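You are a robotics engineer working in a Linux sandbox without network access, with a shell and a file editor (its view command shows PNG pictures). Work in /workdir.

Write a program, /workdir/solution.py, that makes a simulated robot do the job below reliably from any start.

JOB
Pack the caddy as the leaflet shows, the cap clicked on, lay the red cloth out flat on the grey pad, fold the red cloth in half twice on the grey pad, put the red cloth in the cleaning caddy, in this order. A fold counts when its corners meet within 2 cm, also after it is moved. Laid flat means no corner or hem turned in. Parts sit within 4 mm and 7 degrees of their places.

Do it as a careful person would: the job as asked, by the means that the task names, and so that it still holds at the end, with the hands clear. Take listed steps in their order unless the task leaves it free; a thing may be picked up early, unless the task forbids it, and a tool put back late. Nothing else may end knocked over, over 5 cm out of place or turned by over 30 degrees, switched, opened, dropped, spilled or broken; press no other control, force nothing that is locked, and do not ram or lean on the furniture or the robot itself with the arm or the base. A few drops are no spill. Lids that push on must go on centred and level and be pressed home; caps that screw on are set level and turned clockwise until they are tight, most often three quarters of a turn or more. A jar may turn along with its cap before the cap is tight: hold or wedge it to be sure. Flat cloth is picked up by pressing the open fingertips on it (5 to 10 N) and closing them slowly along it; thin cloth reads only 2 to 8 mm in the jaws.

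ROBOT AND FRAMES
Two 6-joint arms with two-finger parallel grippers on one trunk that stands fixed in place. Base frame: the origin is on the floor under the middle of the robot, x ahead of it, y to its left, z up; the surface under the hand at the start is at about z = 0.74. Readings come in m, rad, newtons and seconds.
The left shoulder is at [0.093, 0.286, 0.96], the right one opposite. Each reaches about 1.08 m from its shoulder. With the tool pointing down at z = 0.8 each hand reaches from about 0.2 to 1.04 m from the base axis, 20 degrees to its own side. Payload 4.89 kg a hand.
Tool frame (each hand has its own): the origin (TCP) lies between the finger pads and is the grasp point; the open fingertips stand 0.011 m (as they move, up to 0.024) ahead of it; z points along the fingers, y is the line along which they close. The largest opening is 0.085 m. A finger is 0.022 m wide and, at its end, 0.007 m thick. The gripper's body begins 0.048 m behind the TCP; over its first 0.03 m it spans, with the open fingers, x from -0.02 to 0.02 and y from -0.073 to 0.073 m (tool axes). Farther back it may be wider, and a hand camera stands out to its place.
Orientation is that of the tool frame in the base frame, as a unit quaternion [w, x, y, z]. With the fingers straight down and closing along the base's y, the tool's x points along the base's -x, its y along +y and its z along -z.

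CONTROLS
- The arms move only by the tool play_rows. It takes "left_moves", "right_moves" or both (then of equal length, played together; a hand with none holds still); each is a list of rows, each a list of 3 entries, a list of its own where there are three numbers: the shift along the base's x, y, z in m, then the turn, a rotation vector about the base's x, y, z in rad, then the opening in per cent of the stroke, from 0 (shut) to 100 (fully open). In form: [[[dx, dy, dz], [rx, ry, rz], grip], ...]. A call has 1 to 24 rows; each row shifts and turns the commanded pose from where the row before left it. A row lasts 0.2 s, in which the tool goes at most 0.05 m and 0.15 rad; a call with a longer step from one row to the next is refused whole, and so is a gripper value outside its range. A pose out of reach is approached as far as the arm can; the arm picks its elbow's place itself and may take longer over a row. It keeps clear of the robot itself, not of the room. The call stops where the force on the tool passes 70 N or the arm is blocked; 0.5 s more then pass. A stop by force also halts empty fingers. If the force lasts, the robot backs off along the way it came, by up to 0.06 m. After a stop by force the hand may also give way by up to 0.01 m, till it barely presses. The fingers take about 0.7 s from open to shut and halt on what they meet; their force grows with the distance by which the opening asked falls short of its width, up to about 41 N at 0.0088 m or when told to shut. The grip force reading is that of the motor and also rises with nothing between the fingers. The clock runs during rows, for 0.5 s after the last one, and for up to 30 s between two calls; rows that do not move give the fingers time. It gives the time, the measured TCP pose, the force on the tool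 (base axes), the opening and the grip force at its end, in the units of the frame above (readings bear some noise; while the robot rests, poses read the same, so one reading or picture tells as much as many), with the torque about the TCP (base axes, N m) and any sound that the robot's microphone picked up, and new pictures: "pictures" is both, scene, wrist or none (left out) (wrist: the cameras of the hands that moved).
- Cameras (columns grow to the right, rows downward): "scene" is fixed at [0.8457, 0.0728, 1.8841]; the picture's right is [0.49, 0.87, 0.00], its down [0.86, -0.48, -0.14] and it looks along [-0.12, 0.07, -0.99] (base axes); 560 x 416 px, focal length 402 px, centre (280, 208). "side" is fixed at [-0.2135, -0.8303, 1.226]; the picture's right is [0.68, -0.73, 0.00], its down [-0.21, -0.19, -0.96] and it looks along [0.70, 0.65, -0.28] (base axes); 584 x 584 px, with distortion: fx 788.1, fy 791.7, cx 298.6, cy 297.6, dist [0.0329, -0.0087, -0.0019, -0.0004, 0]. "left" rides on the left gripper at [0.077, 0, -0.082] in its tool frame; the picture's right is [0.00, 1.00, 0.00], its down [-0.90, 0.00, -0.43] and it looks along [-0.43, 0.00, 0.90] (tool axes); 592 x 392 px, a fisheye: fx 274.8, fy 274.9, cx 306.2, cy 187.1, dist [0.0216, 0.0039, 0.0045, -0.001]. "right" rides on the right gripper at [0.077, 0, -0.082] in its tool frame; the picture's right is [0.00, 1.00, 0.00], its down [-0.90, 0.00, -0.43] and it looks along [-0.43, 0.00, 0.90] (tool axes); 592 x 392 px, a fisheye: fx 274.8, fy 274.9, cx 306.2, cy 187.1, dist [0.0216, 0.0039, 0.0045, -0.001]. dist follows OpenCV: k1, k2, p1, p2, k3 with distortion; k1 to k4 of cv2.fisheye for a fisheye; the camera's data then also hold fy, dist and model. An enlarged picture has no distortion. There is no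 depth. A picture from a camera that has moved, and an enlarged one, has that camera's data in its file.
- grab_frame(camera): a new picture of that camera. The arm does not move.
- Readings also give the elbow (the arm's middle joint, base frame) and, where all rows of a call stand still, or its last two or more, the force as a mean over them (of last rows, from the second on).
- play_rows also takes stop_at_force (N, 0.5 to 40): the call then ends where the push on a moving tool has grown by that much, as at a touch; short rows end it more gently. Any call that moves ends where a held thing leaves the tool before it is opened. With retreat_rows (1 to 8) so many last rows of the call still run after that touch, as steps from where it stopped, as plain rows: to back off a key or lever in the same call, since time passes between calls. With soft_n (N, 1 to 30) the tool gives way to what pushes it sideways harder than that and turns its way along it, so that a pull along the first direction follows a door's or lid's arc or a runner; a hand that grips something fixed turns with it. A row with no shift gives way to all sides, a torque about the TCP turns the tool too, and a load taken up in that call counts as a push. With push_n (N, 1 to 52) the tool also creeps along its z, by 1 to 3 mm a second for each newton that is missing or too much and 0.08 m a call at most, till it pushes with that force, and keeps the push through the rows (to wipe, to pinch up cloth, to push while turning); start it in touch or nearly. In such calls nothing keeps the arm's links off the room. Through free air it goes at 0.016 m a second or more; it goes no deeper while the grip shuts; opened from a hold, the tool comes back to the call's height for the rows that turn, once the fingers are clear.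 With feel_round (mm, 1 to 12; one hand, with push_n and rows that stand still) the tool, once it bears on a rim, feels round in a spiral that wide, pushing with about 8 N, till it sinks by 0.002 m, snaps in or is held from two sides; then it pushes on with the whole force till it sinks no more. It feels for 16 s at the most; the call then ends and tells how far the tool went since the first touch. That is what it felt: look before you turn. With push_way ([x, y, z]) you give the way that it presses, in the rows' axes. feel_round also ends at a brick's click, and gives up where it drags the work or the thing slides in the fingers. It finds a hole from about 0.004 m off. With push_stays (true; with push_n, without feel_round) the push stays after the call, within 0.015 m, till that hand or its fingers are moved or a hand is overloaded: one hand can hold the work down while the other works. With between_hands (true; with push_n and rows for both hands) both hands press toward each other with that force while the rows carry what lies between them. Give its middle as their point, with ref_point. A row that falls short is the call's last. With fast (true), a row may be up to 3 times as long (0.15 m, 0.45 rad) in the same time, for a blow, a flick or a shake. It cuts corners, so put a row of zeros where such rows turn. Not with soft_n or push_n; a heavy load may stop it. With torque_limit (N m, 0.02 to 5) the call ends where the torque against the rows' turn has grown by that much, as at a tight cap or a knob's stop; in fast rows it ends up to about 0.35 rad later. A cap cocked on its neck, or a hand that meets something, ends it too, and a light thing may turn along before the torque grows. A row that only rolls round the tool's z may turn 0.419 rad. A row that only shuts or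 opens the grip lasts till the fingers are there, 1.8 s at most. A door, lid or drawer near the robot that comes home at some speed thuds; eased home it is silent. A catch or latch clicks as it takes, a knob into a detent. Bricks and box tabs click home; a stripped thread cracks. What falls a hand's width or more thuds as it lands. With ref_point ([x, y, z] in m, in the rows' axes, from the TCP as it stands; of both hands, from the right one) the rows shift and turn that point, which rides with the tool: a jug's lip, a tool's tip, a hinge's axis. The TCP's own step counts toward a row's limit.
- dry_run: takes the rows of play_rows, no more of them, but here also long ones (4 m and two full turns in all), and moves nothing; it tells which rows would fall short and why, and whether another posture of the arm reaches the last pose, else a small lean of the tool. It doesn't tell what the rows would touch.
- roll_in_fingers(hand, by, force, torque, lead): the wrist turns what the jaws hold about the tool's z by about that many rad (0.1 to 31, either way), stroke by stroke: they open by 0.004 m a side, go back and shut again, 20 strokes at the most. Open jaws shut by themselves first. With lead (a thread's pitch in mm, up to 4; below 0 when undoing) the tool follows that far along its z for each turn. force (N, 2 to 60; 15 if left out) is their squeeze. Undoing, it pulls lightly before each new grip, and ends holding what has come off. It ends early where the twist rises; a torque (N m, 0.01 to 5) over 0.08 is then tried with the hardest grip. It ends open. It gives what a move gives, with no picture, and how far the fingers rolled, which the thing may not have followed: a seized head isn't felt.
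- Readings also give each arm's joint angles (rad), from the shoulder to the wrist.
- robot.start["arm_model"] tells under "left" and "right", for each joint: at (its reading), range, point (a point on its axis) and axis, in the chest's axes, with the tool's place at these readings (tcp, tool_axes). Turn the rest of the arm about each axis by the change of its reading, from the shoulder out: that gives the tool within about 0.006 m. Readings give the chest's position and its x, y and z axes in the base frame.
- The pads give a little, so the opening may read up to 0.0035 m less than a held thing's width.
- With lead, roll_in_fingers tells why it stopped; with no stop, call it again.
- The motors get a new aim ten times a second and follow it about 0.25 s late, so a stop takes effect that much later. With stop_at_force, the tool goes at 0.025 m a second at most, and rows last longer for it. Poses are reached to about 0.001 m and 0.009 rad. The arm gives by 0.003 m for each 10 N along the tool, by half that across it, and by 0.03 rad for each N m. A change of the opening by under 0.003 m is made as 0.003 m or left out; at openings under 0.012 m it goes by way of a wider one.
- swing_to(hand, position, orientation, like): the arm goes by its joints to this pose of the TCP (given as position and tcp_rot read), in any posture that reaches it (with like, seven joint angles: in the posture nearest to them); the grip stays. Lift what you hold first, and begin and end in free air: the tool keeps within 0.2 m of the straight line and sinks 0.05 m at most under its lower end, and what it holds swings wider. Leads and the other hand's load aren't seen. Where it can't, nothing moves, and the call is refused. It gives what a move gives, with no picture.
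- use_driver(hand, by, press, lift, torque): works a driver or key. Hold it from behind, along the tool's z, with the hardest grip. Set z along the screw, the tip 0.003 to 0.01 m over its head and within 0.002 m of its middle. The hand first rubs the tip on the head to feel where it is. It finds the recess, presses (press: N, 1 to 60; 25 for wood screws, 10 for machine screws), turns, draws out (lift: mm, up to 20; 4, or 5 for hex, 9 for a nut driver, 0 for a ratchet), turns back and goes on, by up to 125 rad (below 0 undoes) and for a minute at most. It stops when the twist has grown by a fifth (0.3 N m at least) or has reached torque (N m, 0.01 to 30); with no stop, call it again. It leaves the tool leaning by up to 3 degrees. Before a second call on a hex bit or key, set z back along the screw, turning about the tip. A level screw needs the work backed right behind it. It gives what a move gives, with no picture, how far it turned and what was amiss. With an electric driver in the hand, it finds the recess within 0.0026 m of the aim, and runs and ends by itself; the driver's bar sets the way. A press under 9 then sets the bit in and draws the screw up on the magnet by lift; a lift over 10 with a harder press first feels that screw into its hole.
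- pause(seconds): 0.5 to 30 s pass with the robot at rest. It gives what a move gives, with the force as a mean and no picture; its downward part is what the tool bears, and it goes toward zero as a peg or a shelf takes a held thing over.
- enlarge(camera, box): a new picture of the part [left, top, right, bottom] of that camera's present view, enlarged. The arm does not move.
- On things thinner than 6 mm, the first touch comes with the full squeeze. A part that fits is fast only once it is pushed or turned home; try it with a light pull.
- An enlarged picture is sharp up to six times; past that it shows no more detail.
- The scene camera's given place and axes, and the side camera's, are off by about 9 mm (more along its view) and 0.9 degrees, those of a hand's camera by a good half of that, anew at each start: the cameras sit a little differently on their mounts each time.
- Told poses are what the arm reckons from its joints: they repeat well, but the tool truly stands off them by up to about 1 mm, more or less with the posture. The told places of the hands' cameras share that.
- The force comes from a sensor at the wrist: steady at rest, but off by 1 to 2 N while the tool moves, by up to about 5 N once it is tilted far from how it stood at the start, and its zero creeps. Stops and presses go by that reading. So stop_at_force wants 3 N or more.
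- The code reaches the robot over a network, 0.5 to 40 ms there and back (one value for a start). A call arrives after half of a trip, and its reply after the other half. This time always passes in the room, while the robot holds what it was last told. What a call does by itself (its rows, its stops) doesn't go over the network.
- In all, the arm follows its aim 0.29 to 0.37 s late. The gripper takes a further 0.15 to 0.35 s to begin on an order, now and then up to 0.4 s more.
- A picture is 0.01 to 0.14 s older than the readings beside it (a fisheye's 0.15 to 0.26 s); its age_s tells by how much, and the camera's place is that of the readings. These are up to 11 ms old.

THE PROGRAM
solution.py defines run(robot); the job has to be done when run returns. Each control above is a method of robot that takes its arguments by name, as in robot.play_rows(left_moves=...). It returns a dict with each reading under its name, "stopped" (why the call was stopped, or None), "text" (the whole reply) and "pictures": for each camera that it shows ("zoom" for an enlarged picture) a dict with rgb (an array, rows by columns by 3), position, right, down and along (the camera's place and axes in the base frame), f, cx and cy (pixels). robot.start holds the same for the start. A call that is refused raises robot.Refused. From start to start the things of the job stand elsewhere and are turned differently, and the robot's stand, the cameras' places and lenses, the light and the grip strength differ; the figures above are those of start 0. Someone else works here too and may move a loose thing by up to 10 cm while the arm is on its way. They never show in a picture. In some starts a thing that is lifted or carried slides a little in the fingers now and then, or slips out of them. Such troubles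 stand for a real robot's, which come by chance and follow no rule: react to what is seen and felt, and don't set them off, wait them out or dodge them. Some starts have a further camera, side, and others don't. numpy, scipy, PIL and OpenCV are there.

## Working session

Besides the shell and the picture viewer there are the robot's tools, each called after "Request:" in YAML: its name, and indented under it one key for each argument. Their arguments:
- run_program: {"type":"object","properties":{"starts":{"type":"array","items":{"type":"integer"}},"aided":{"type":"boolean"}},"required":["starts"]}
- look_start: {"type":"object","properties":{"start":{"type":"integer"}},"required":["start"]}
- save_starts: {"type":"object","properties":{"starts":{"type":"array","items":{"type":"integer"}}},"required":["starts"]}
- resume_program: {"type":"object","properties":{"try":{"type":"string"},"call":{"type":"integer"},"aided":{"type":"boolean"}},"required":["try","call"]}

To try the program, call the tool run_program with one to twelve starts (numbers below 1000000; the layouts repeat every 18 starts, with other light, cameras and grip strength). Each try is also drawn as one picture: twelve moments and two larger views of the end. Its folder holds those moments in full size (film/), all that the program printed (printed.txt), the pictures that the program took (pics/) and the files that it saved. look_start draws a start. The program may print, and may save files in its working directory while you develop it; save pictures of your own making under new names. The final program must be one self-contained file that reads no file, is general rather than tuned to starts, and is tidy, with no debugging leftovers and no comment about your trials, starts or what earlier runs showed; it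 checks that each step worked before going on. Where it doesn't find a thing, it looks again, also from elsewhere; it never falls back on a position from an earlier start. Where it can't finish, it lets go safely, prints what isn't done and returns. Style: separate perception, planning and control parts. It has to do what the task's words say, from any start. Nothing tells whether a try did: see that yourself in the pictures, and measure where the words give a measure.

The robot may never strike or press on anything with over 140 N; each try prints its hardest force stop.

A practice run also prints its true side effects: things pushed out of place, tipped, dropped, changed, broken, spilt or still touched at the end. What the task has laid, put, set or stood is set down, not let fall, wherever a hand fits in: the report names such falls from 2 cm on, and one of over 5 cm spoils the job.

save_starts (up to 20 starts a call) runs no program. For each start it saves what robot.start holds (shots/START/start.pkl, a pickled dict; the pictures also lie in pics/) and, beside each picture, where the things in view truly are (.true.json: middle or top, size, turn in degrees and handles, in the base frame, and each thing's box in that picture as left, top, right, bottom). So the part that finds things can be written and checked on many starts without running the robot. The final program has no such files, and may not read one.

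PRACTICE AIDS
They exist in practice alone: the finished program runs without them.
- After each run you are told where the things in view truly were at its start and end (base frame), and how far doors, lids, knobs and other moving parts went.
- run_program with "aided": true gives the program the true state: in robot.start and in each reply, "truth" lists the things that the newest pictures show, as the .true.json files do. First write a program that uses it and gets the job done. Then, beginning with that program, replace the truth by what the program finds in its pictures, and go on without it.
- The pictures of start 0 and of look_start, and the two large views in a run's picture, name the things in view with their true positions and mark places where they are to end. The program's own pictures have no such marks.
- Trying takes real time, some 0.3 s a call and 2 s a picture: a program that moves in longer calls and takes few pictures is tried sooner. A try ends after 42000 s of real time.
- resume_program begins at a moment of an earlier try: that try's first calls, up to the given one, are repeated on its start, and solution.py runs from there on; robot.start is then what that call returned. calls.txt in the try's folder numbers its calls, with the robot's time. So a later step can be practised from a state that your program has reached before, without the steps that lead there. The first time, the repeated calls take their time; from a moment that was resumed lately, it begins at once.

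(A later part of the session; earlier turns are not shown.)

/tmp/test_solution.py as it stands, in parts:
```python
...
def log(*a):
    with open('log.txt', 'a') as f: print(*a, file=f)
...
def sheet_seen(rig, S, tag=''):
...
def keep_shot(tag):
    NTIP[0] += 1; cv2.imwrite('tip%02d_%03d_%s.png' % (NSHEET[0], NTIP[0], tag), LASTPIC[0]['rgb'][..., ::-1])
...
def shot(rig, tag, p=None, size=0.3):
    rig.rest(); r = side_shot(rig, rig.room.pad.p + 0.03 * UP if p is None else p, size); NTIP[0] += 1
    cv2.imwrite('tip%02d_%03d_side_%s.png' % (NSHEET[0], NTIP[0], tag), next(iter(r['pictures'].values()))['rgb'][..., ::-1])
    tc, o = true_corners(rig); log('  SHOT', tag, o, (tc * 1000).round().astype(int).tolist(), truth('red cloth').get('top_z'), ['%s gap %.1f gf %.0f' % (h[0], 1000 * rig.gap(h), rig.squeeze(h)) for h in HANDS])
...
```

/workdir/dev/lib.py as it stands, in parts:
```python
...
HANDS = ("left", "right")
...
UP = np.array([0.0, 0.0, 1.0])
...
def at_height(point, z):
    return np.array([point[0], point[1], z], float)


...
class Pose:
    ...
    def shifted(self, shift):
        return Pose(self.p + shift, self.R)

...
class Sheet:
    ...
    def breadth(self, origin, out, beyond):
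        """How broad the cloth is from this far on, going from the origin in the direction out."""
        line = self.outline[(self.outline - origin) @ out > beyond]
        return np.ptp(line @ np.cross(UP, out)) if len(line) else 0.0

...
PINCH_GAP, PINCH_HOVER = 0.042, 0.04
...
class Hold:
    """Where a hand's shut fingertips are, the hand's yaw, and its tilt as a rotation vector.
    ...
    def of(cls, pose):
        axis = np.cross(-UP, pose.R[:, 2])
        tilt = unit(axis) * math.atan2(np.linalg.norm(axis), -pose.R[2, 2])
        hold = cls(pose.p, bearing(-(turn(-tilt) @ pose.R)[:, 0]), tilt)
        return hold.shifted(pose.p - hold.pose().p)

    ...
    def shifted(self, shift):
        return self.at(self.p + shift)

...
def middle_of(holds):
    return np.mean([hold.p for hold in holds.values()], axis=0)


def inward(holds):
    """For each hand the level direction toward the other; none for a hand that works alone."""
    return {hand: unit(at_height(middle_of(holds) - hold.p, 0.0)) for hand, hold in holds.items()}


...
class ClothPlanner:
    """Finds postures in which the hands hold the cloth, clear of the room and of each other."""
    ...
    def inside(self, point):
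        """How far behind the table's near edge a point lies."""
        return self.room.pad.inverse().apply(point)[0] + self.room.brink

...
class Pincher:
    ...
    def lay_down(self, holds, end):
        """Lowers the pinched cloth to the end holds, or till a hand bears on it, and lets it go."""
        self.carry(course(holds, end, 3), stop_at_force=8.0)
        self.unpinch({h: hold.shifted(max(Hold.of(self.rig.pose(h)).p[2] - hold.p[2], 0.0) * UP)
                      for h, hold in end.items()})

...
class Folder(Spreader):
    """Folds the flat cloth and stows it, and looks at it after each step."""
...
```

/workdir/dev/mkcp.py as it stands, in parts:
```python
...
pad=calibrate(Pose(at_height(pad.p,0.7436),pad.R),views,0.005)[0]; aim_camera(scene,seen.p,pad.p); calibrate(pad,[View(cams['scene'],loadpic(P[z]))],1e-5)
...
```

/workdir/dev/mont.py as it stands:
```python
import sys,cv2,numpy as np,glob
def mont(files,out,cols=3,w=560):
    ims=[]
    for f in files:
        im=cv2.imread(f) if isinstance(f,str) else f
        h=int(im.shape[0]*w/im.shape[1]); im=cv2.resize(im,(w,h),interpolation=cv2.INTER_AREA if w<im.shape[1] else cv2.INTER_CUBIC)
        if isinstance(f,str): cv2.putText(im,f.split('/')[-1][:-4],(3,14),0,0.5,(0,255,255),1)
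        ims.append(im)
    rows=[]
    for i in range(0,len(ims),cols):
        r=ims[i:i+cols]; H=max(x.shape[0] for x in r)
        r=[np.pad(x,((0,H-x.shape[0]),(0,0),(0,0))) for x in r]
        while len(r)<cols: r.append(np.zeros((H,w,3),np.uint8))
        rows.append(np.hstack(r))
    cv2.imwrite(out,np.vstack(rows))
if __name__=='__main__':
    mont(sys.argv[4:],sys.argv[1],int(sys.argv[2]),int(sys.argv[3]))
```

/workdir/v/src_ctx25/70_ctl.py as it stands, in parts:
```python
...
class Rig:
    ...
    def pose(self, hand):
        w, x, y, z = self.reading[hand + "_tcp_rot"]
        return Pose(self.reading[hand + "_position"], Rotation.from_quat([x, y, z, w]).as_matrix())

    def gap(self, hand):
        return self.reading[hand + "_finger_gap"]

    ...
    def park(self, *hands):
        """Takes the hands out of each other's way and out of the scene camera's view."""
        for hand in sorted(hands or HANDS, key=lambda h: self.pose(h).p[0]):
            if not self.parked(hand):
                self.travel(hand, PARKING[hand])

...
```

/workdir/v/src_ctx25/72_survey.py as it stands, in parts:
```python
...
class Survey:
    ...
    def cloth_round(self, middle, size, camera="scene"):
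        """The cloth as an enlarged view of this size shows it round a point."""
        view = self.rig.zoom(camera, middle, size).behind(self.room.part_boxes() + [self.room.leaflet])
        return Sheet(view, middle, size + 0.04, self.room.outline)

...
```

View /workdir/v/a.png

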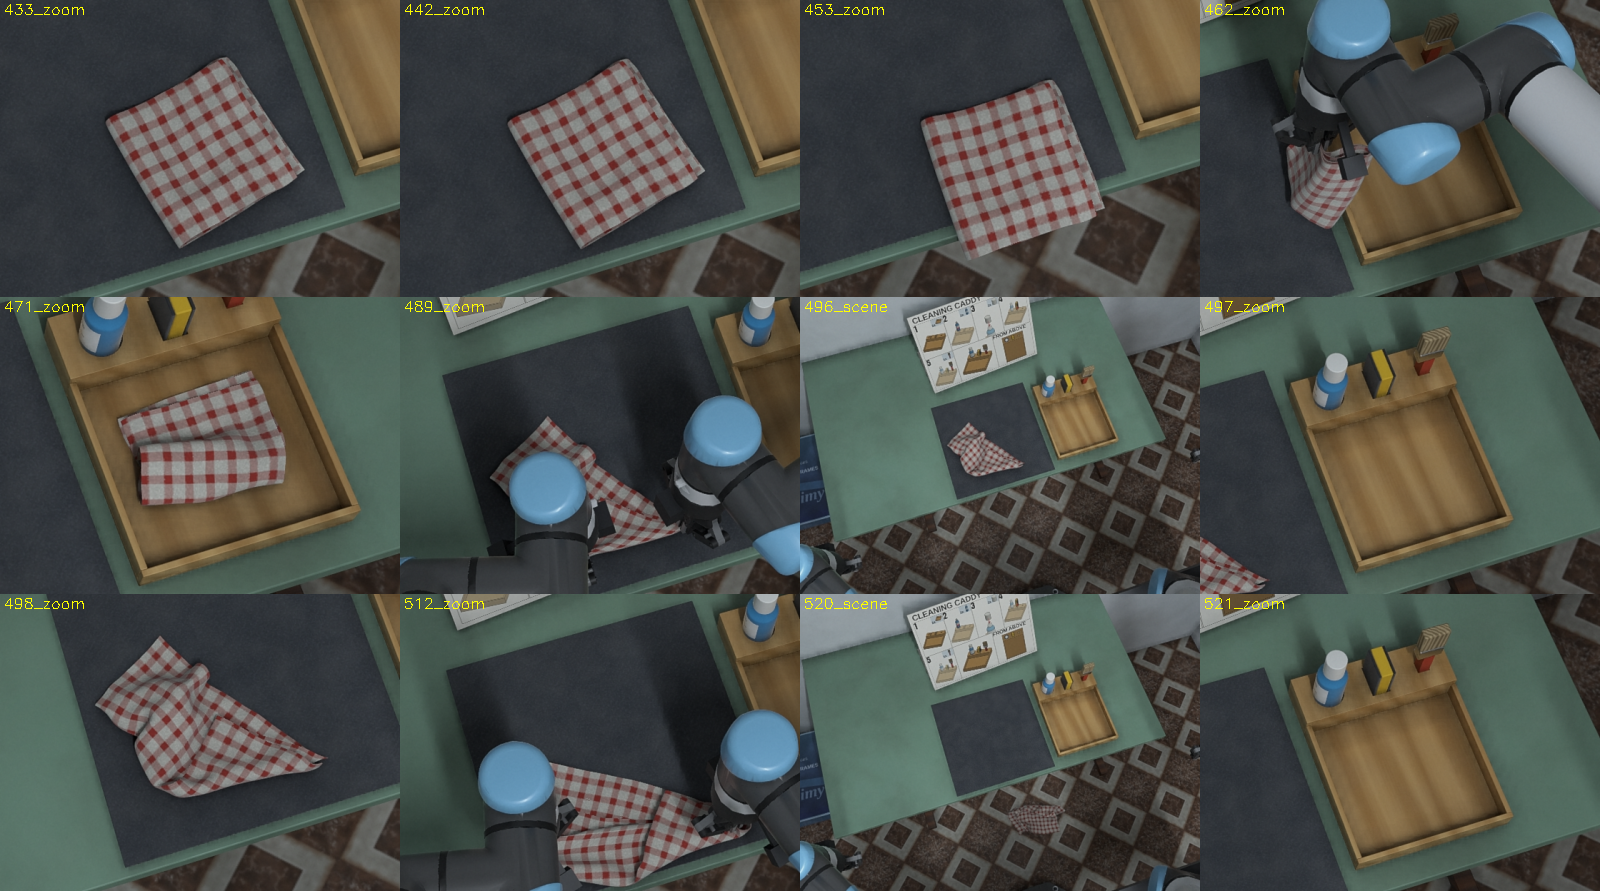

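```bash
cd /workdir/dev; cat mk.py mkcp.py; cat b_pat.py; cat dbg.py; sed -n 290,350p src/60_holds.py
```

```text
"""mk.py run cp body.py : build a resumable test"""
import sys,pickle,subprocess
d=open(f'/workdir/runs/{sys.argv[1]}/cp_{sys.argv[2]}.pkl','rb').read()
body=open(sys.argv[3]).read()
open('/tmp/body.py','w').write('CP=%r\n'%d+'''
def run(robot):
    open('cp.pkl','wb').write(CP)
    try:
        room, rig, survey = resumed(robot, 'cp.pkl'); LIMIT[0] = 1e9
        body(rig, room, survey)
    except Exception:
        log(traceback.format_exc())
'''+body)
subprocess.run(['python3','build.py','dbg.py','/tmp/body.py'])
"""mkcp.py run px py : checkpoint for an unaided run, from its first pictures"""
from tools import *
from t17 import replay
import os
run='/workdir/runs/'+sys.argv[1]; P,cams=replay(run); P=sorted(P,key=lambda p:int(os.path.basename(p).split('_')[0]))
def hv(p):
    c=cams['left' if 'left' in p else 'right']; q=loadpic(p); tool=told_pose(q)@c.mount.inverse(); own=placed_balls(tool,0.085)
    return View(c,q,own[tool.inverse().apply(own[:,:3])[:,2]>-0.06]+[0,0,0,0.002])
P=[p for p in P if not os.path.basename(p).startswith('000')]
z=next(i for i,p in enumerate(P) if 'zoom' in p); scene=View(cams['scene'],loadpic(P[0])); seen=Pad.spot(scene)
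views=[hv(p) for p in P[1:z]]; pad,sh=calibrate(next(filter(None,map(Pad.spot,views))),views,0.05,0.01)
pad=calibrate(Pose(at_height(pad.p,0.7436),pad.R),views,0.005)[0]; aim_camera(scene,seen.p,pad.p); calibrate(pad,[View(cams['scene'],loadpic(P[z]))],1e-5)
caddy=Caddy.spot(View(cams['scene'],loadpic([p for p in P if 'scene' in p][-1])),pad.p[2]-0.004)
print(pad.p,np.round(sh,2),caddy.p)
pickle.dump(dict(cams={n:(c.correction.p,c.correction.R,c.gains) for n,c in cams.items()},pad=(pad.p,pad.R),outline=spot_table(scene,pad),brink=0.1903,caddy=(caddy.p,caddy.R),packed=[p.name for p in PARTS],t=0),open(run+'/cp_off.pkl','wb'))
def body(rig, room, survey):
    room.caddy = room.pad @ Pose([-0.01, -0.31, -0.004])
    f = Folder(rig, room, survey)
    keeper = HANDS[int(room.pad.p[1] < -0.02)]
    quad = Quad(f.inspect()); log('FOLD 2', corner_spread(rig)); shot(rig, 'over')
    f.stow(quad, -SIDES[keeper])
    quad = Quad(f.sheet)
    tc = corners_now(rig, 'stowed')
    k = np.linalg.norm(quad.corners[:, :2] - tc.mean(0)[:2], axis=1).argmin()
    floor = room.caddy.apply(Caddy.TRAY_MIDDLE)[2]
    tip = at_height(quad.corners[k], floor); out = unit(quad.outs[k] + quad.outs[k - 1])
    log('corner', k, tip, out, 'floor', floor)
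    def peek(tag):
        try:
            rig.travel('right', Pose(tip + 0.15 * UP + [-0.02, 0.0, 0.0], tool_axes()))
            rig.zoom('right', tip, 0.12); keep_shot(tag)
        except Exception as e: log('peek', e)
        shot(rig, tag, tip, 0.15)
    peek('before')
    for inset, force in ((0.014, 4.0), (0.014, 10.0)):
        hold = Hold(tip - inset * out + 0.008 * UP, 0.0)
        rig.travel('right', hold.pose().raised(0.06), 0.0)
        rig.move({'right': hold.pose().raised(0.008)}, step=0.01)
        f.press('right', force)
        corners_now(rig, 'pressed'); shot(rig, 'pressed', tip, 0.15)
        rig.rest(2.0)
        rig.move({'right': hold.pose().raised(0.06)}, step=0.01)
        corners_now(rig, 'lifted'); log(corner_spread(rig))
        peek('after')
    rig.park(); rig.rest(5.0); corners_now(rig, 'end'); log(corner_spread(rig))
import pickle, time, traceback
np.set_printoptions(precision=4, suppress=True, linewidth=170)
T0 = time.time(); TRUE = {}; NPIC = [0]; LASTPIC = [0]
def log(*a):
    with open('log.txt', 'a') as f: print(*a, file=f)
def keep(name, obj): pickle.dump(obj, open(name + '.pkl', 'wb'))
def note(reply):
    for t in reply.get('truth', []) or []:
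        TRUE[t['name'], 'centre' in t] = t
def truth(name, centre=True): return TRUE.get((name, centre))
def pictured(rig, cam, reply):
    note(reply); NPIC[0] += 1; LASTPIC[0] = next(iter(reply["pictures"].values()))
LIMIT = [700]
def played(rig, paths, count, options):
    r = rig.reading
    if time.time() - T0 > LIMIT[0]: raise RuntimeError('time limit')
    extra = [l[:170] for l in r['text'].split('\n') if l.strip() and not l.startswith(('left_', 'right_', 'chest', 'time_s', 'left joints', 'right joints', 'stopped', 'truth'))]
    log('    t%.1f' % r['time_s'], count, {k: v for k, v in options.items() if k != 'push_way'} or '', *['%s %s gap %.1f gf %.0f F %s' % (h[0], rig.pose(h).p, 1000 * rig.gap(h), r[h + '_grip_force'], rig.force(h).round(1)) for h in paths], 'STOP ' + r['stopped'][:130] if r['stopped'] else '', extra or '')
def off(rig, part, pose):
    t = truth(part.name)
    if not t: return ''
    return 'err %s tilt %.1f/%s' % (((pose.p - t['centre']) * 1000).round(1), math.degrees(math.acos(min(1, abs(pose.R[2, 2])))), t.get('tilt'))
def caddy_off(rig, pose):
    t = truth('cleaning caddy')
    if not t: return ''
    return 'err %s yaw %.1f/%s' % (((pose.raised(0.021).p - t['centre']) * 1000).round(1), math.degrees(bearing(pose.R[:, 0])), t.get('yaw'))
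def told(s):
    r = s.room
    log('overview caddy', caddy_off(s.rig, r.caddy), 'heap', r.heap and (r.heap.pose.p, r.heap.half), *['\n    %s %s' % (p.name, off(s.rig, p, q)) for p, q in r.loose.items()])
def where(rig, hand, part, tag):
    ld = rig.loads[hand]
    log('  at', tag, 'seat off', ((rig.pose(hand) @ ld[1]).p - rig.room.seat(part).p) * 1000 if ld else (rig.pose(hand).p - rig.room.seat(part).p) * 1000, 'T', rig.reading[hand + '_ft_torque'])
def checkpoint(rig, name):
    r = rig.room
    keep('cp_' + name, dict(cams={n: (c.correction.p, c.correction.R, c.gains) for n, c in rig.cameras.items()}, pad=(r.pad.p, r.pad.R), outline=r.outline, brink=r.brink, **({'caddy': (r.caddy.p, r.caddy.R)} if r.caddy else {}), packed=[p.name for p in r.packed], t=rig.reading['time_s']))
    log('CHECKPOINT', name, 't', rig.reading['time_s'], 'pics', NPIC[0], 'real', round(time.time() - T0))
def resumed(robot, cp):
    """rig for a resumed run; cp is a checkpoint pickle"""
    d = pickle.load(open(cp, 'rb'))
    robot.start['pictures'] = {}
    for n in HANDS + ('scene',):
        r = robot.grab_frame(camera=n); note(r); robot.start['pictures'][n] = r['pictures'][n]
    room = Room(); rig = Rig(robot, room); survey = Survey(rig, room)
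    for n, (p, R, g) in d['cams'].items():
        rig.cameras[n].correction = Pose(p, R); rig.cameras[n].gains = g
    room.pad = Pose(*d['pad']); room.packed = {p for p in PARTS if p.name in d['packed']}
    scene = View(rig.cameras['scene'], robot.start['pictures']['scene'], np.vstack([rig.balls(h) for h in HANDS]))
    room.outline = d.get('outline', None)
    if room.outline is None: room.outline = spot_table(scene, room.pad)
    room.brink = d.get('brink', 0.192)
    room.leaflet = spot_leaflet(scene, room.pad); room.caddy = Pose(*d['caddy']) if 'caddy' in d else Caddy.spot(scene, room.table)
    for h in HANDS:
        if rig.gap(h) < 0.008: rig.asked[h] = 0.0
    return room, rig, survey
NSHEET = [0]
def true_corners(rig):
    t = truth('red cloth')
    return (np.array(t['own_corners']), t['lies_open']) if t and 'own_corners' in t else (np.zeros((0, 3)), 0)
def sheet_seen(rig, S, tag=''):
    tc, opened = true_corners(rig); NSHEET[0] += 1
    im = np.clip(S.rgb * 200 / np.percentile(S.rgb[S.mask > 0], 95), 0, 255).astype(np.uint8).copy()
    cv2.polylines(im, [S.plan.cell(S.outline).round().astype(np.int32)], True, (255, 255, 0), 1)
    im = np.ascontiguousarray(im.transpose(1, 0, 2)[::-1, ::-1]); H, W = im.shape[:2]
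    def px(p): c = S.plan.cell(p); return (int(W - 1 - c[1]), int(H - 1 - c[0]))
    for e, col in zip(S.hems(), [(0, 255, 0), (255, 160, 0), (60, 60, 255)]): cv2.polylines(im, [np.array([px(p) for p in e.line], np.int32)], False, col, 2)
    keep('sheet%02d' % NSHEET[0], dict(rgb=S.rgb.astype(np.float16), seen=S.seen, origin=S.plan.origin, z=S.plan.z, true=tc, eye=S.eye))
    for p in tc: cv2.circle(im, px(p), 4, (0, 255, 255), 2)
    cv2.putText(im, '%s %.0f%% true %.0f t%.0f' % (tag, 100 * S.share, 100 * opened if opened <= 1.5 else opened, rig.reading['time_s']), (5, 22), 0, 0.7, (255, 255, 0), 2)
    cv2.imwrite('sheet%02d.png' % NSHEET[0], im[..., ::-1])
    log('SHEET', NSHEET[0], tag, 'area %.3f' % S.share, 'true', opened, (1000 * tc).round().astype(int).tolist(), 'hems', ['%.0f/%.0f' % (1000 * e.length, 1000 * e.merit) for e in S.hems()], 't%.0f' % rig.reading['time_s'], 'real', round(time.time() - T0))
def side_shot(rig, p, size=0.5):
    try:
        r = rig.robot.grab_frame(camera='side') if 'side' not in SIDE else None
        if r: SIDE['side'] = r['pictures']['side']
        q = SIDE['side']; L = Lens(q); e = told_pose(q); u = L.pixels(e.inverse().apply(p)); h = L.f[0] * size / 2 / np.linalg.norm(p - e.p)
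        u = np.clip(u, h, L.size - h); r = rig.robot.enlarge(camera='side', box=[int(v) for v in (*(u - h), *(u + h))]); note(r); return r
    except Exception as ex:
        r = rig.robot.grab_frame(camera='scene'); note(r); return r
SIDE = {}
def tips_vs_corners(rig, hands):
    tc, _ = true_corners(rig); out = []
    for h in hands:
        tip = rig.pose(h) @ Pose([0, 0, 0.024])
        if len(tc):
            k = np.linalg.norm(tc - tip.p, axis=1).argmin(); out.append('%s gap %.1f gf %.0f corner%d in tool %s' % (h[0], 1000 * rig.gap(h), rig.squeeze(h), k, (1000 * tip.inverse().apply(tc[k])).round(0)))
        else: out.append('%s gap %.1f gf %.0f' % (h[0], 1000 * rig.gap(h), rig.squeeze(h)))
    return out
def pinched(rig, holds):
    log('  PINCHED', ['%s gap %.1f gf %.0f' % (h[0], 1000 * rig.gap(h), rig.squeeze(h)) for h in holds])
def planned(f, c):
    log('  PLAN cost %.1f way %s' % (c.cost, c.way.round(1)), 'FLIP' * getattr(c, 'flip', 0), *['%s %s yaw %.2f lean %.2f draw %.0f -> %s swing %.2f lean %.2f' % (h[0], x.p.round(3), x.yaw, np.linalg.norm(x.tilt), 1000 * x.draw, c.end[h].p.round(3), c.end[h].yaw - x.yaw, np.linalg.norm(c.end[h].tilt)) for h, x in c.start.items()])
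    fn = 'sheet%02d.png' % f.shown if hasattr(f, 'shown') else None
    if fn:
        im = cv2.imread(fn); H, W = im.shape[:2]
        def px(p): q = f.sheet.plan.cell(p); return (int(W - 1 - q[1]), int(H - 1 - q[0]))
        for x in c.start.values():
            o = x.opened().p
            for s in (1, -1): cv2.line(im, px(o + s * 0.024 * x.line + 0.011 * heading(x.yaw)), px(o + s * 0.024 * x.line - 0.011 * heading(x.yaw)), (255, 0, 255), 5)
        cv2.imwrite(fn, im)
def hung(rig, span):
    m = (rig.pose('left').p + rig.pose('right').p) / 2; m = m if m[0] > 0.5 else rig.room.pad.p
    r = side_shot(rig, at_height(m, (m[2] + 0.74) / 2), 0.55 if m[2] > 1 else 0.4); NSHEET[0] += 1
    cv2.imwrite('sheet%02d.png' % NSHEET[0], next(iter(r['pictures'].values()))['rgb'][..., ::-1])
    log('  HUNG span %.3f' % span, *tips_vs_corners(rig, HANDS), [rig.force(h).round(1) for h in HANDS])
NTIP = [0]; TIPS = [True]
def tipshot(rig, hands, tag, dz=0.0, size=0.09):
    if not TIPS[0]: return
    for h in hands:
        p = rig.pose(h).apply([0, 0, 0.022]) + dz * UP
        rig.zoom(h, p, size); NTIP[0] += 1
        cv2.imwrite('tip%02d_%03d_%s_%s.png' % (NSHEET[0], NTIP[0], h[0], tag), LASTPIC[0]['rgb'][..., ::-1])
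def keep_shot(tag):
    NTIP[0] += 1; cv2.imwrite('tip%02d_%03d_%s.png' % (NSHEET[0], NTIP[0], tag), LASTPIC[0]['rgb'][..., ::-1])
def corners_now(rig, tag):
    rig.rest(); note(rig.robot.grab_frame(camera='scene')); tc, o = true_corners(rig)
    log('  CORNERS', tag, 't%.0f' % rig.reading['time_s'], o, (tc * 1000).round().astype(int).tolist()); return tc
def quad_seen(f, tag):
    sheet = f.inspect(); q = Quad(sheet); sheet_seen(f.rig, sheet, tag); f.sheet = sheet; f.shown = NSHEET[0]
    log('  QUAD', (q.corners[:, :2] * 1000).round().astype(int).tolist(), 'len', (q.lengths * 1000).round(), 'blunt', (q.blunt * 1000).round(), 'ragged %.0f' % (1000 * q.ragged))
    return q
def balance(rig, h):
    q = rig.pose(h); F = rig.force(h); T = np.array(rig.reading[h + '_ft_torque'])
    return 'F %.1f off %.0f z %.4f' % (F[2], 1000 * (T @ q.R[:, 0]) / -max(F[2], 1), q.apply([0, 0, finger_reach(rig.gap(h))])[2])
def corner_spread(rig):
    tc, o = true_corners(rig); d = cdist(tc, tc)
    return 'pairs 01 %.0f 12 %.0f 23 %.0f 30 %.0f 02 %.0f 13 %.0f' % tuple(1000 * d[a, b] for a, b in ((0, 1), (1, 2), (2, 3), (3, 0), (0, 2), (1, 3)))
def shot(rig, tag, p=None, size=0.3):
    rig.rest(); r = side_shot(rig, rig.room.pad.p + 0.03 * UP if p is None else p, size); NTIP[0] += 1
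    cv2.imwrite('tip%02d_%03d_side_%s.png' % (NSHEET[0], NTIP[0], tag), next(iter(r['pictures'].values()))['rgb'][..., ::-1])
    tc, o = true_corners(rig); log('  SHOT', tag, o, (tc * 1000).round().astype(int).tolist(), truth('red cloth').get('top_z'), ['%s gap %.1f gf %.0f' % (h[0], 1000 * rig.gap(h), rig.squeeze(h)) for h in HANDS])
def inspected(f, sheet):
    sheet_seen(f.rig, sheet); f.sheet = sheet; f.shown = NSHEET[0]
    try:
        q = Quad(sheet)
        log('  QUAD', (q.corners[:, :2] * 1000).round().astype(int).tolist(), 'len', (q.lengths * 1000).round(), 'blunt', (q.blunt * 1000).round(), 'ragged %.0f' % (1000 * q.ragged))
    except Exception as e: log('  QUAD failed', e)
def debug_start(robot):
    import os, re
    note(robot.start); cwd = os.getcwd(); m = re.search(r'start(\d+)', cwd)
    key = np.round(robot.start['pictures']['scene']['position'], 4).tolist()
    n = min(KEYS, key=lambda k: np.linalg.norm(np.array(KEYS[k]) - key)) if KEYS else -1
    LIMIT[0] = TIME_LIMIT
    log('START', n, cwd, key)
KEYS, VARIANTS, TIME_LIMIT = {}, {}, 1300
            swing = wrap(bearing(-way) - bearing(body))
            if abs(swing) < 2.0:
                R = turn(UP * swing)
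                order = 1 if (R @ (points[0] - points[1])) @ pad.R[:, 1] > 0 else -1
                carry = self.feasible(
                    self.carries(dict(zip(HANDS, grab.places[::order])), Pose(goal - R @ points.mean(0), R), way),
                    lambda c: course(c.start, c.aloft(c.end), 10, 0.5) + course(c.aloft(c.end), c.end, 6)
                    + [self.beyond_brink(c.end, 0.035)])
                if carry:
                    carry.flip = body is not grab.body  #D
                    return carry
        return None

    def beyond_brink(self, holds, distance, way=None):
        """The holds, shifted back along the way till all are this far past the table's edge."""
        pad = self.room.pad
        way = pad.R[:, 0] if way is None else way
        inside = max(self.inside(hold.p) for hold in holds.values())
        return shifted(holds, -(inside + distance) / (way @ pad.R[:, 0]) * way)

    def inside(self, point):
        """How far behind the table's near edge a point lies."""
        return self.room.pad.inverse().apply(point)[0] + self.room.brink

    def sliding(self, quad, edge):
        """The holds by which the shut fingertips draw the cloth, by this edge, to the pad's middle."""
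        out, sheet = quad.outs[edge], quad.sheet
        now = Pose(at_height(quad.midpoint(edge), self.room.pad.p[2]), turn(UP * bearing(out)))
        breadth = now.inverse().apply(sheet.outline)[:, 1]
        goal = self.room.pad @ Pose(np.zeros(3), turn(UP * edge * math.pi / 2))
        motion = goal @ Pose([CLOTH_SIDE / 2, -(breadth.min() + breadth.max()) / 2, 0.0]) @ now.inverse()
        points = []
        for side in (1, -1):
            line = now.apply([[-0.022 - run, side * (quad.lengths[edge] / 2 - 0.035 - run / 2), 0.0]
                              for run in np.arange(0.0, 0.1, 0.005)])
            points.append(line[np.argmax(sheet.depth(line) > 0.016)])
        points.sort(key=lambda point: -point[1] - 0.3 * point[0])
        for order, yaw in itertools.product((1, -1), (0.0, 0.6, -0.6, 1.5)):
            start = {h: Hold(point, SIDES[h] * yaw) for h, point in zip(HANDS, points[::order])}
            end = {h: Hold(motion.apply(hold.p), hold.yaw + bearing(motion.R[:, 0])) for h, hold in start.items()}
            steps = [start] + course(start, end, 14)
            if all(map(self.allows, steps)):
                return steps
        raise Trouble("the hands have no room to slide the cloth")

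    def hauling(self, grab):
        """How one hand lifts the cloth by a grab and trails it over the pad."""
        carries, pinches = [], grab.places[0]
        for hand, cost in (("left", 0.0), ("right", 1.0)):
            carries += self.carries({hand: pinches}, Pose(np.zeros(3)), np.zeros(3), cost)
        return self.feasible(carries, lambda c: self.trailing(c.start))

    def trailing(self, holds):
        """The holds by which one hand takes the cloth aloft and lays it across the pad."""
        pad, (hand, hold), arms = self.room.pad, next(iter(holds.items())), self.arms
        last = pad.apply([-0.06, 0.27 if hand == "left" else 0.2, 0.006])
        first = pad.apply([0.05, -0.08, 0.42])
        high, end = ({hand: Hold(point, hold.yaw + arms[hand].outward(point) - arms[hand].outward(hold.p))}
                     for point in (first, last))
        up = {hand: hold.shifted(0.2 * UP).tilted(-hold.tilt)}
        return course(holds, up, 7) + course(up, high, 12, 0.6) + course(high, high, 2) + course(high, end, 22)
```

```bash
cd /workdir/dev; python3 mont.py ../v/a.png 4 400 $(for s in 132 133 134 135 136 137 138 139 140 141 142 143; do ls ../runs/066_start$s/*side_ferry*.png | tail -1; done)
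```

```text
(no output)
```

View /workdir/v/a.png

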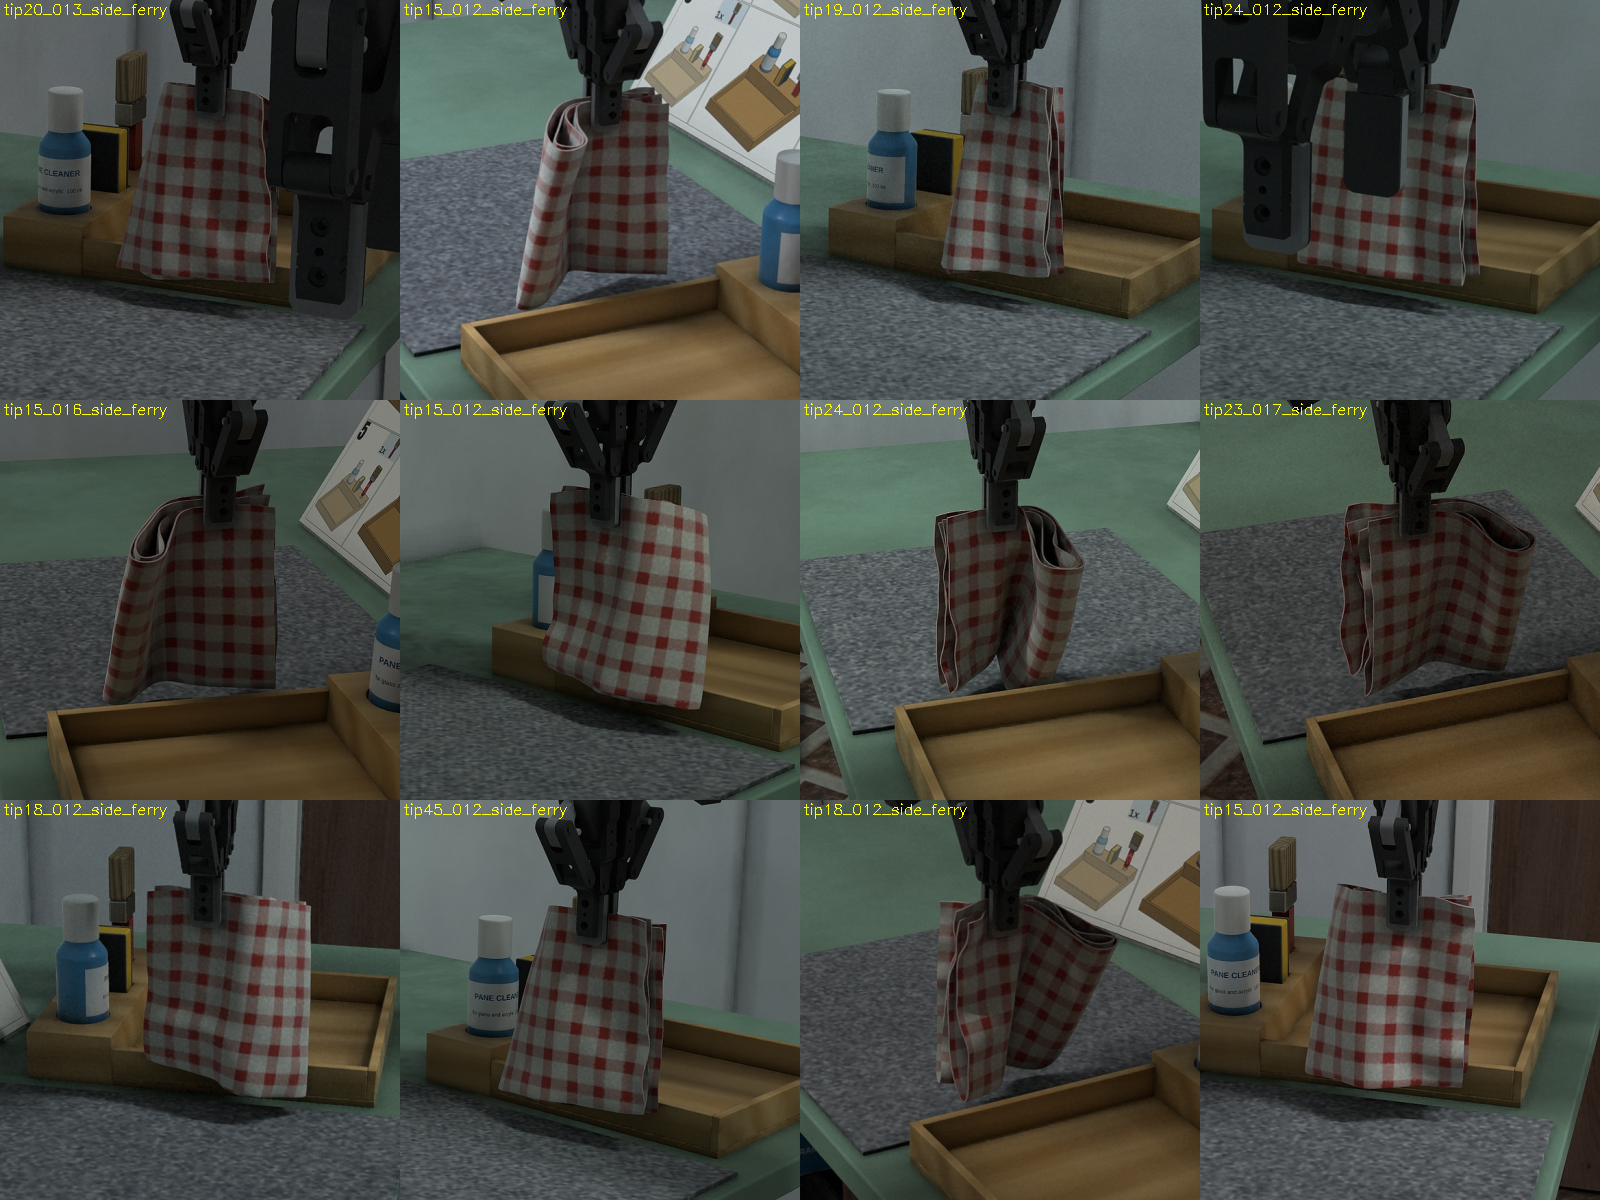

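```bash
cd /workdir/dev; python3 mkcp.py 067_start148; cat > b_fall.py <<'E'
def body(rig, room, survey):
    f = Folder(rig, room, survey); f.planner = ClothPlanner(rig.arms, room)
    for h in HANDS: rig.asked[h] = 0.0
    low = {h: Hold.of(rig.pose(h)) for h in HANDS}
    for h, way in inward(low).items():
        low[h].draw = PINCH_GAP / 2 * low[h].line @ way
        log(h, low[h].p, low[h].yaw, low[h].tilt, low[h].draw, rig.gap(h))
    end = shifted(low, -0.012 * UP); m = middle_of(end)
    def look(tag):
        shot(rig, tag, m - 0.03 * UP, 0.55)
        for h in HANDS:
            LASTPIC[0] = rig.robot.grab_frame(camera=h)['pictures'][h]; keep_shot(h + '_' + tag)
    sheet = survey.cloth_round(at_height(m, end['left'].p[2]) + [0.14, 0, 0], 0.4); sheet_seen(rig, sheet)
    log('breadths', [round(sheet.breadth(m, room.pad.R[:, 0], d), 3) for d in (-0.06, -0.04, -0.02, 0.04, 0.08, 0.1, 0.12, 0.15, 0.2)], 'inside', f.planner.inside(m))
    look('low')
    f.lay_down(low, end)
    look('free')
    rig.park()
    look('parked')
E
python3 mk.py 067_start148 off b_fall.py; grep -n "def park" -A32 src/70_ctl.py; grep -n "def cloth" -A32 src/72_survey.py; grep -n "def breadth" -A12 src/*.py
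```

```text
[0.7806 0.0146 0.7436] [0.94 0.89 0.92 0.95 0.94 0.92 0.7  0.96 0.94 0.67] [ 0.7689 -0.2964  0.7398]
3541 lines
115:    def parked(self, hand):
116-        return np.linalg.norm(self.pose(hand).p - PARKING[hand].p) < 0.01
117-
118:    def park(self, *hands):
119-        """Takes the hands out of each other's way and out of the scene camera's view."""
120-        for hand in sorted(hands or HANDS, key=lambda h: self.pose(h).p[0]):
121-            if not self.parked(hand):
122-                self.travel(hand, PARKING[hand])
123-
124-    def rest(self, seconds=0.5):
125-        self.reading, self.still = self.robot.pause(seconds=seconds), True
126-
127-    def view(self, camera, take, key):
128-        if not self.still:
129-            self.rest()
130-        balls = [self.balls(hand) for hand in HANDS if hand != camera]
131-        if camera in HANDS:
132-            tool, own = self.pose(camera), placed_balls(self.pose(camera), self.gap(camera))
133-            balls.append(own[tool.inverse().apply(own[:, :3])[:, 2] > -0.06])
134-        blockers = np.vstack(balls) + [0.0, 0.0, 0.0, 0.002]
135-        reply = take()
136-        pictured(self, camera, reply)  #D
137-        return View(self.cameras[camera], reply["pictures"][key], blockers)
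138-
139-    def look(self, camera):
140-        return self.view(camera, lambda: self.robot.grab_frame(camera=camera), camera)
141-
142-    def zoom(self, camera, point, size):
143-        """An enlarged view that is about this high (m) at the point."""
144-        own = self.cameras[camera]
145-        eye = (self.pose(camera) @ own.mount if camera in HANDS else own.mount) @ own.correction
146-        shape = np.array([1.0, 1.0]) if camera in HANDS else own.lens.size / own.lens.size[1]
147-        half = min(own.lens.f[0] * math.atan(size / 2 / np.linalg.norm(point - eye.p)), 190.0) * shape
148-        middle = np.clip(own.lens.pixels(eye.inverse().apply(point)), half, own.lens.size - half)
149-        box = [int(v) for v in np.concatenate([middle - half, middle + half])]
150-        return self.view(camera, lambda: self.robot.enlarge(camera=camera, box=box), "zoom")
151:    def cloth(self):
152-        """Finds the caddy and the cloth, and takes the cloth's shape; with a hand's camera if need be."""
153-        room = self.room
154-        self.overview()
155-        for view in itertools.chain([None], self.sweep(room.pad.p)):
156-            if view:
157-                room.heap = spot_heap(view.behind(room.part_boxes()), room.table, room.outline)
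158-            if room.heap:
159-                middle = at_height(room.heap.pose.p, room.level_at(room.heap.pose.p) + 0.002)
160-                size = max(2 * np.linalg.norm(room.heap.half[:2]) + 0.06, 0.3)
161-                sheet = self.cloth_round(middle, size, view.camera.name if view else "scene")
162-                if sheet.share:
163-                    return sheet
164-        raise Hopeless("the cloth is not to be seen")
165-
166:    def cloth_round(self, middle, size, camera="scene"):
167-        """The cloth as an enlarged view of this size shows it round a point."""
168-        view = self.rig.zoom(camera, middle, size).behind(self.room.part_boxes() + [self.room.leaflet])
169-        return Sheet(view, middle, size + 0.04, self.room.outline)
170-
171-    def spot(self, part, view, least):
172-        """Seeks a part in a view and notes its pose if the fit passes least; returns the fit, or zero."""
173-        view = self.screened(view, part)
174-        pose, score = spot_part(part, view, self.room.outline, self.room.level_at, phantoms=self.phantoms)
175-        log("  spot", part.name, view.camera.name, round(score, 2), pose and pose.p)  #D
176-        if score > least:
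177-            self.room.loose[part], self.views[part] = pose, [view]
178-            self.cap_known &= part is not CAP
179-        return score if score > least else 0.0
180-
181-    def distrust(self, part):
182-        """Forgets where a part was seen, and is wary of that place for the next few looks."""
183-        self.phantoms = self.phantoms[-1:] + [self.room.loose.pop(part).p]
184-
185-    def peer(self, hand, point, distance, **choices):
186-        """Takes the hand's camera to where it looks at the point; tells whether it could."""
187-        rig = self.rig
188-        pose = plan_look(rig.arms[hand], rig.cameras[hand].mount, point, distance, self.room, **choices)
189-        if pose:
190-            rig.park(other_hand(hand))
191-            rig.travel(hand, pose, STROKE)
192-        return pose is not None
193-
194-    def find(self, part, near):
195-        """Looks for a part from above, in its seat, in the caddy, and from a point on all over the table."""
196-        room = self.room
197-        self.overview()
198-        seen = room.loose.get(part)
src/40_cloth.py:178:    def breadth(self, origin, out, beyond):
src/40_cloth.py-179-        """How broad the cloth is from this far on, going from the origin in the direction out."""
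src/40_cloth.py-180-        line = self.outline[(self.outline - origin) @ out > beyond]
src/40_cloth.py-181-        return np.ptp(line @ np.cross(UP, out)) if len(line) else 0.0
src/40_cloth.py-182-
src/40_cloth.py-183-    def end(self, corner, out, way):
src/40_cloth.py-184-        """The Pose of the doubled cloth's end that faces about out: at its corners, with x toward its spine."""
src/40_cloth.py-185-        line = self.outline[self.in_view(self.outline)]
src/40_cloth.py-186-        inward, onward = (corner - line) @ out, (line - corner) @ way
src/40_cloth.py-187-        end = straight_edge(line[(np.abs(inward) < 0.025) & (np.abs(onward - 0.075) < 0.055)], corner, out)
src/40_cloth.py-188-        hem = straight_edge(line[(np.abs(onward) < 0.025) & (np.abs(inward - 0.05) < 0.03)], corner, -way)
src/40_cloth.py-189-        return Pose(meeting(end, hem, corner[2]), turn(UP * (bearing(way) + bearing(end[0]) - bearing(out))))
src/40_cloth.py-190-
```

Request:
resume_program:
  try: "067_start148"
  call: 470
  aided: true

```text
start 148: the program ran to its end; ended at 926 s after 22 calls; force stops 0; side effects: none; picture: runs/068_start148/film.png
truly, at the start (base frame, m): mister bottle middle [0.999, 0.258, 0.803], turned 115.0 degrees; felt eraser middle [0.88, 0.371, 0.782], turned 124.0 degrees; dusting brush middle [0.647, 0.316, 0.748], turned 2.0 degrees; mister cap middle [0.874, 0.462, 0.756], turned 97.0 degrees; red cloth middle [0.792, 0.27, 0.763], its own corners [[0.771, 0.365, 0.745], [0.838, 0.308, 0.743], [0.728, 0.152, 0.745], [0.765, 0.315, 0.785]], 16% lying open; grey pad top [0.78, 0.015, 0.744], turned -90.0 degrees; cleaning caddy top [0.739, -0.295, 0.746], turned -90.0 degrees; cleaning caddy middle [0.77, -0.295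, 0.761], turned -90.0 degrees
truly, at the end (base frame, m): mister bottle middle [0.875, -0.226, 0.811], turned 117.0 degrees; felt eraser middle [0.876, -0.298, 0.79], turned -90.0 degrees; dusting brush middle [0.875, -0.367, 0.816], turned 90.0 degrees; mister cap middle [0.875, -0.226, 0.864], turned 122.0 degrees; red cloth middle [0.659, 0.024, 0.751], its own corners [[0.644, -0.104, 0.747], [0.63, -0.141, 0.758], [0.788, 0.098, 0.753], [0.751, 0.123, 0.753]], 41% lying open; grey pad top [0.78, 0.015, 0.744], turned -90.0 degrees; cleaning caddy top [0.739, -0.295, 0.746], turned -90.0 degrees
```

```bash
cd /workdir/dev; cat ../runs/068_start148/log.txt | cut -c1-260; python3 mont.py ../v/a.png 3 530 ../runs/068_start148/tip*.png
```

```text
left [0.6706 0.1481 0.757 ] 0.293130581208031 [ 0.0079  0.0012 -0.    ] -0.01896036703673151 0.0042
right [ 0.6318 -0.1063  0.7566] 0.23854016480243354 [-0.003  -0.0084  0.    ] 0.019424718643737782 0.0034
SHEET 1  area 0.236 true 0.37 [[643, -103, 746], [630, -128, 768], [786, 100, 754], [745, 131, 752]] hems ['193/118'] t912 real 1743
breadths [np.float64(0.194), np.float64(0.194), np.float64(0.179), np.float64(0.153), np.float64(0.095), np.float64(0.06), np.float64(0.024), 0.0, 0.0] inside 0.06089129924736933
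  SHOT low 0.37 [[643, -103, 746], [630, -128, 768], [786, 100, 754], [745, 131, 752]] 0.776 ['l gap 4.2 gf 11', 'r gap 3.4 gf 9']
    t914.4 3 {'stop_at_force': 8.0} l [0.6707 0.1477 0.7721] gap 4.2 gf 9 F [-0.2 -1.2  0.7] r [ 0.6322 -0.1061  0.7734] gap 2.7 gf 7 F [ 0.  -0.4  1.8] STOP stopped in row 3 (left hand): the force on the tool changed by as much as was asked; the commanded pos
    t916.6 8  l [0.6652 0.1657 0.7695] gap 41.4 gf 1 F [ 0.1 -1.  -0.1] r [ 0.6357 -0.1255  0.7709] gap 42.6 gf 1 F [ 0.5  0.3 -0.3]  
    t917.4 1  l [0.6652 0.1667 0.8094] gap 41.4 gf 0 F [ 0.3 -0.6 -1.2] r [ 0.6359 -0.125   0.81  ] gap 42.6 gf 0 F [ 0.7 -1.  -1.9]  
  SHOT free 0.41 [[644, -104, 747], [630, -141, 758], [788, 98, 753], [751, 123, 753]] 0.775 ['l gap 41.4 gf 0', 'r gap 42.6 gf 0']
    t921.8 13  r [ 0.4494 -0.5002  1.0492] gap 42.6 gf 0 F [-0.1 -1.5 -1.1]  
    t925.1 13  l [0.4488 0.5006 1.05  ] gap 41.4 gf 0 F [ 0.  -0.2 -0.9]  
  SHOT parked 0.41 [[644, -104, 747], [630, -141, 758], [788, 98, 753], [751, 123, 753]] 0.775 ['l gap 41.4 gf 0', 'r gap 42.6 gf 0']
```

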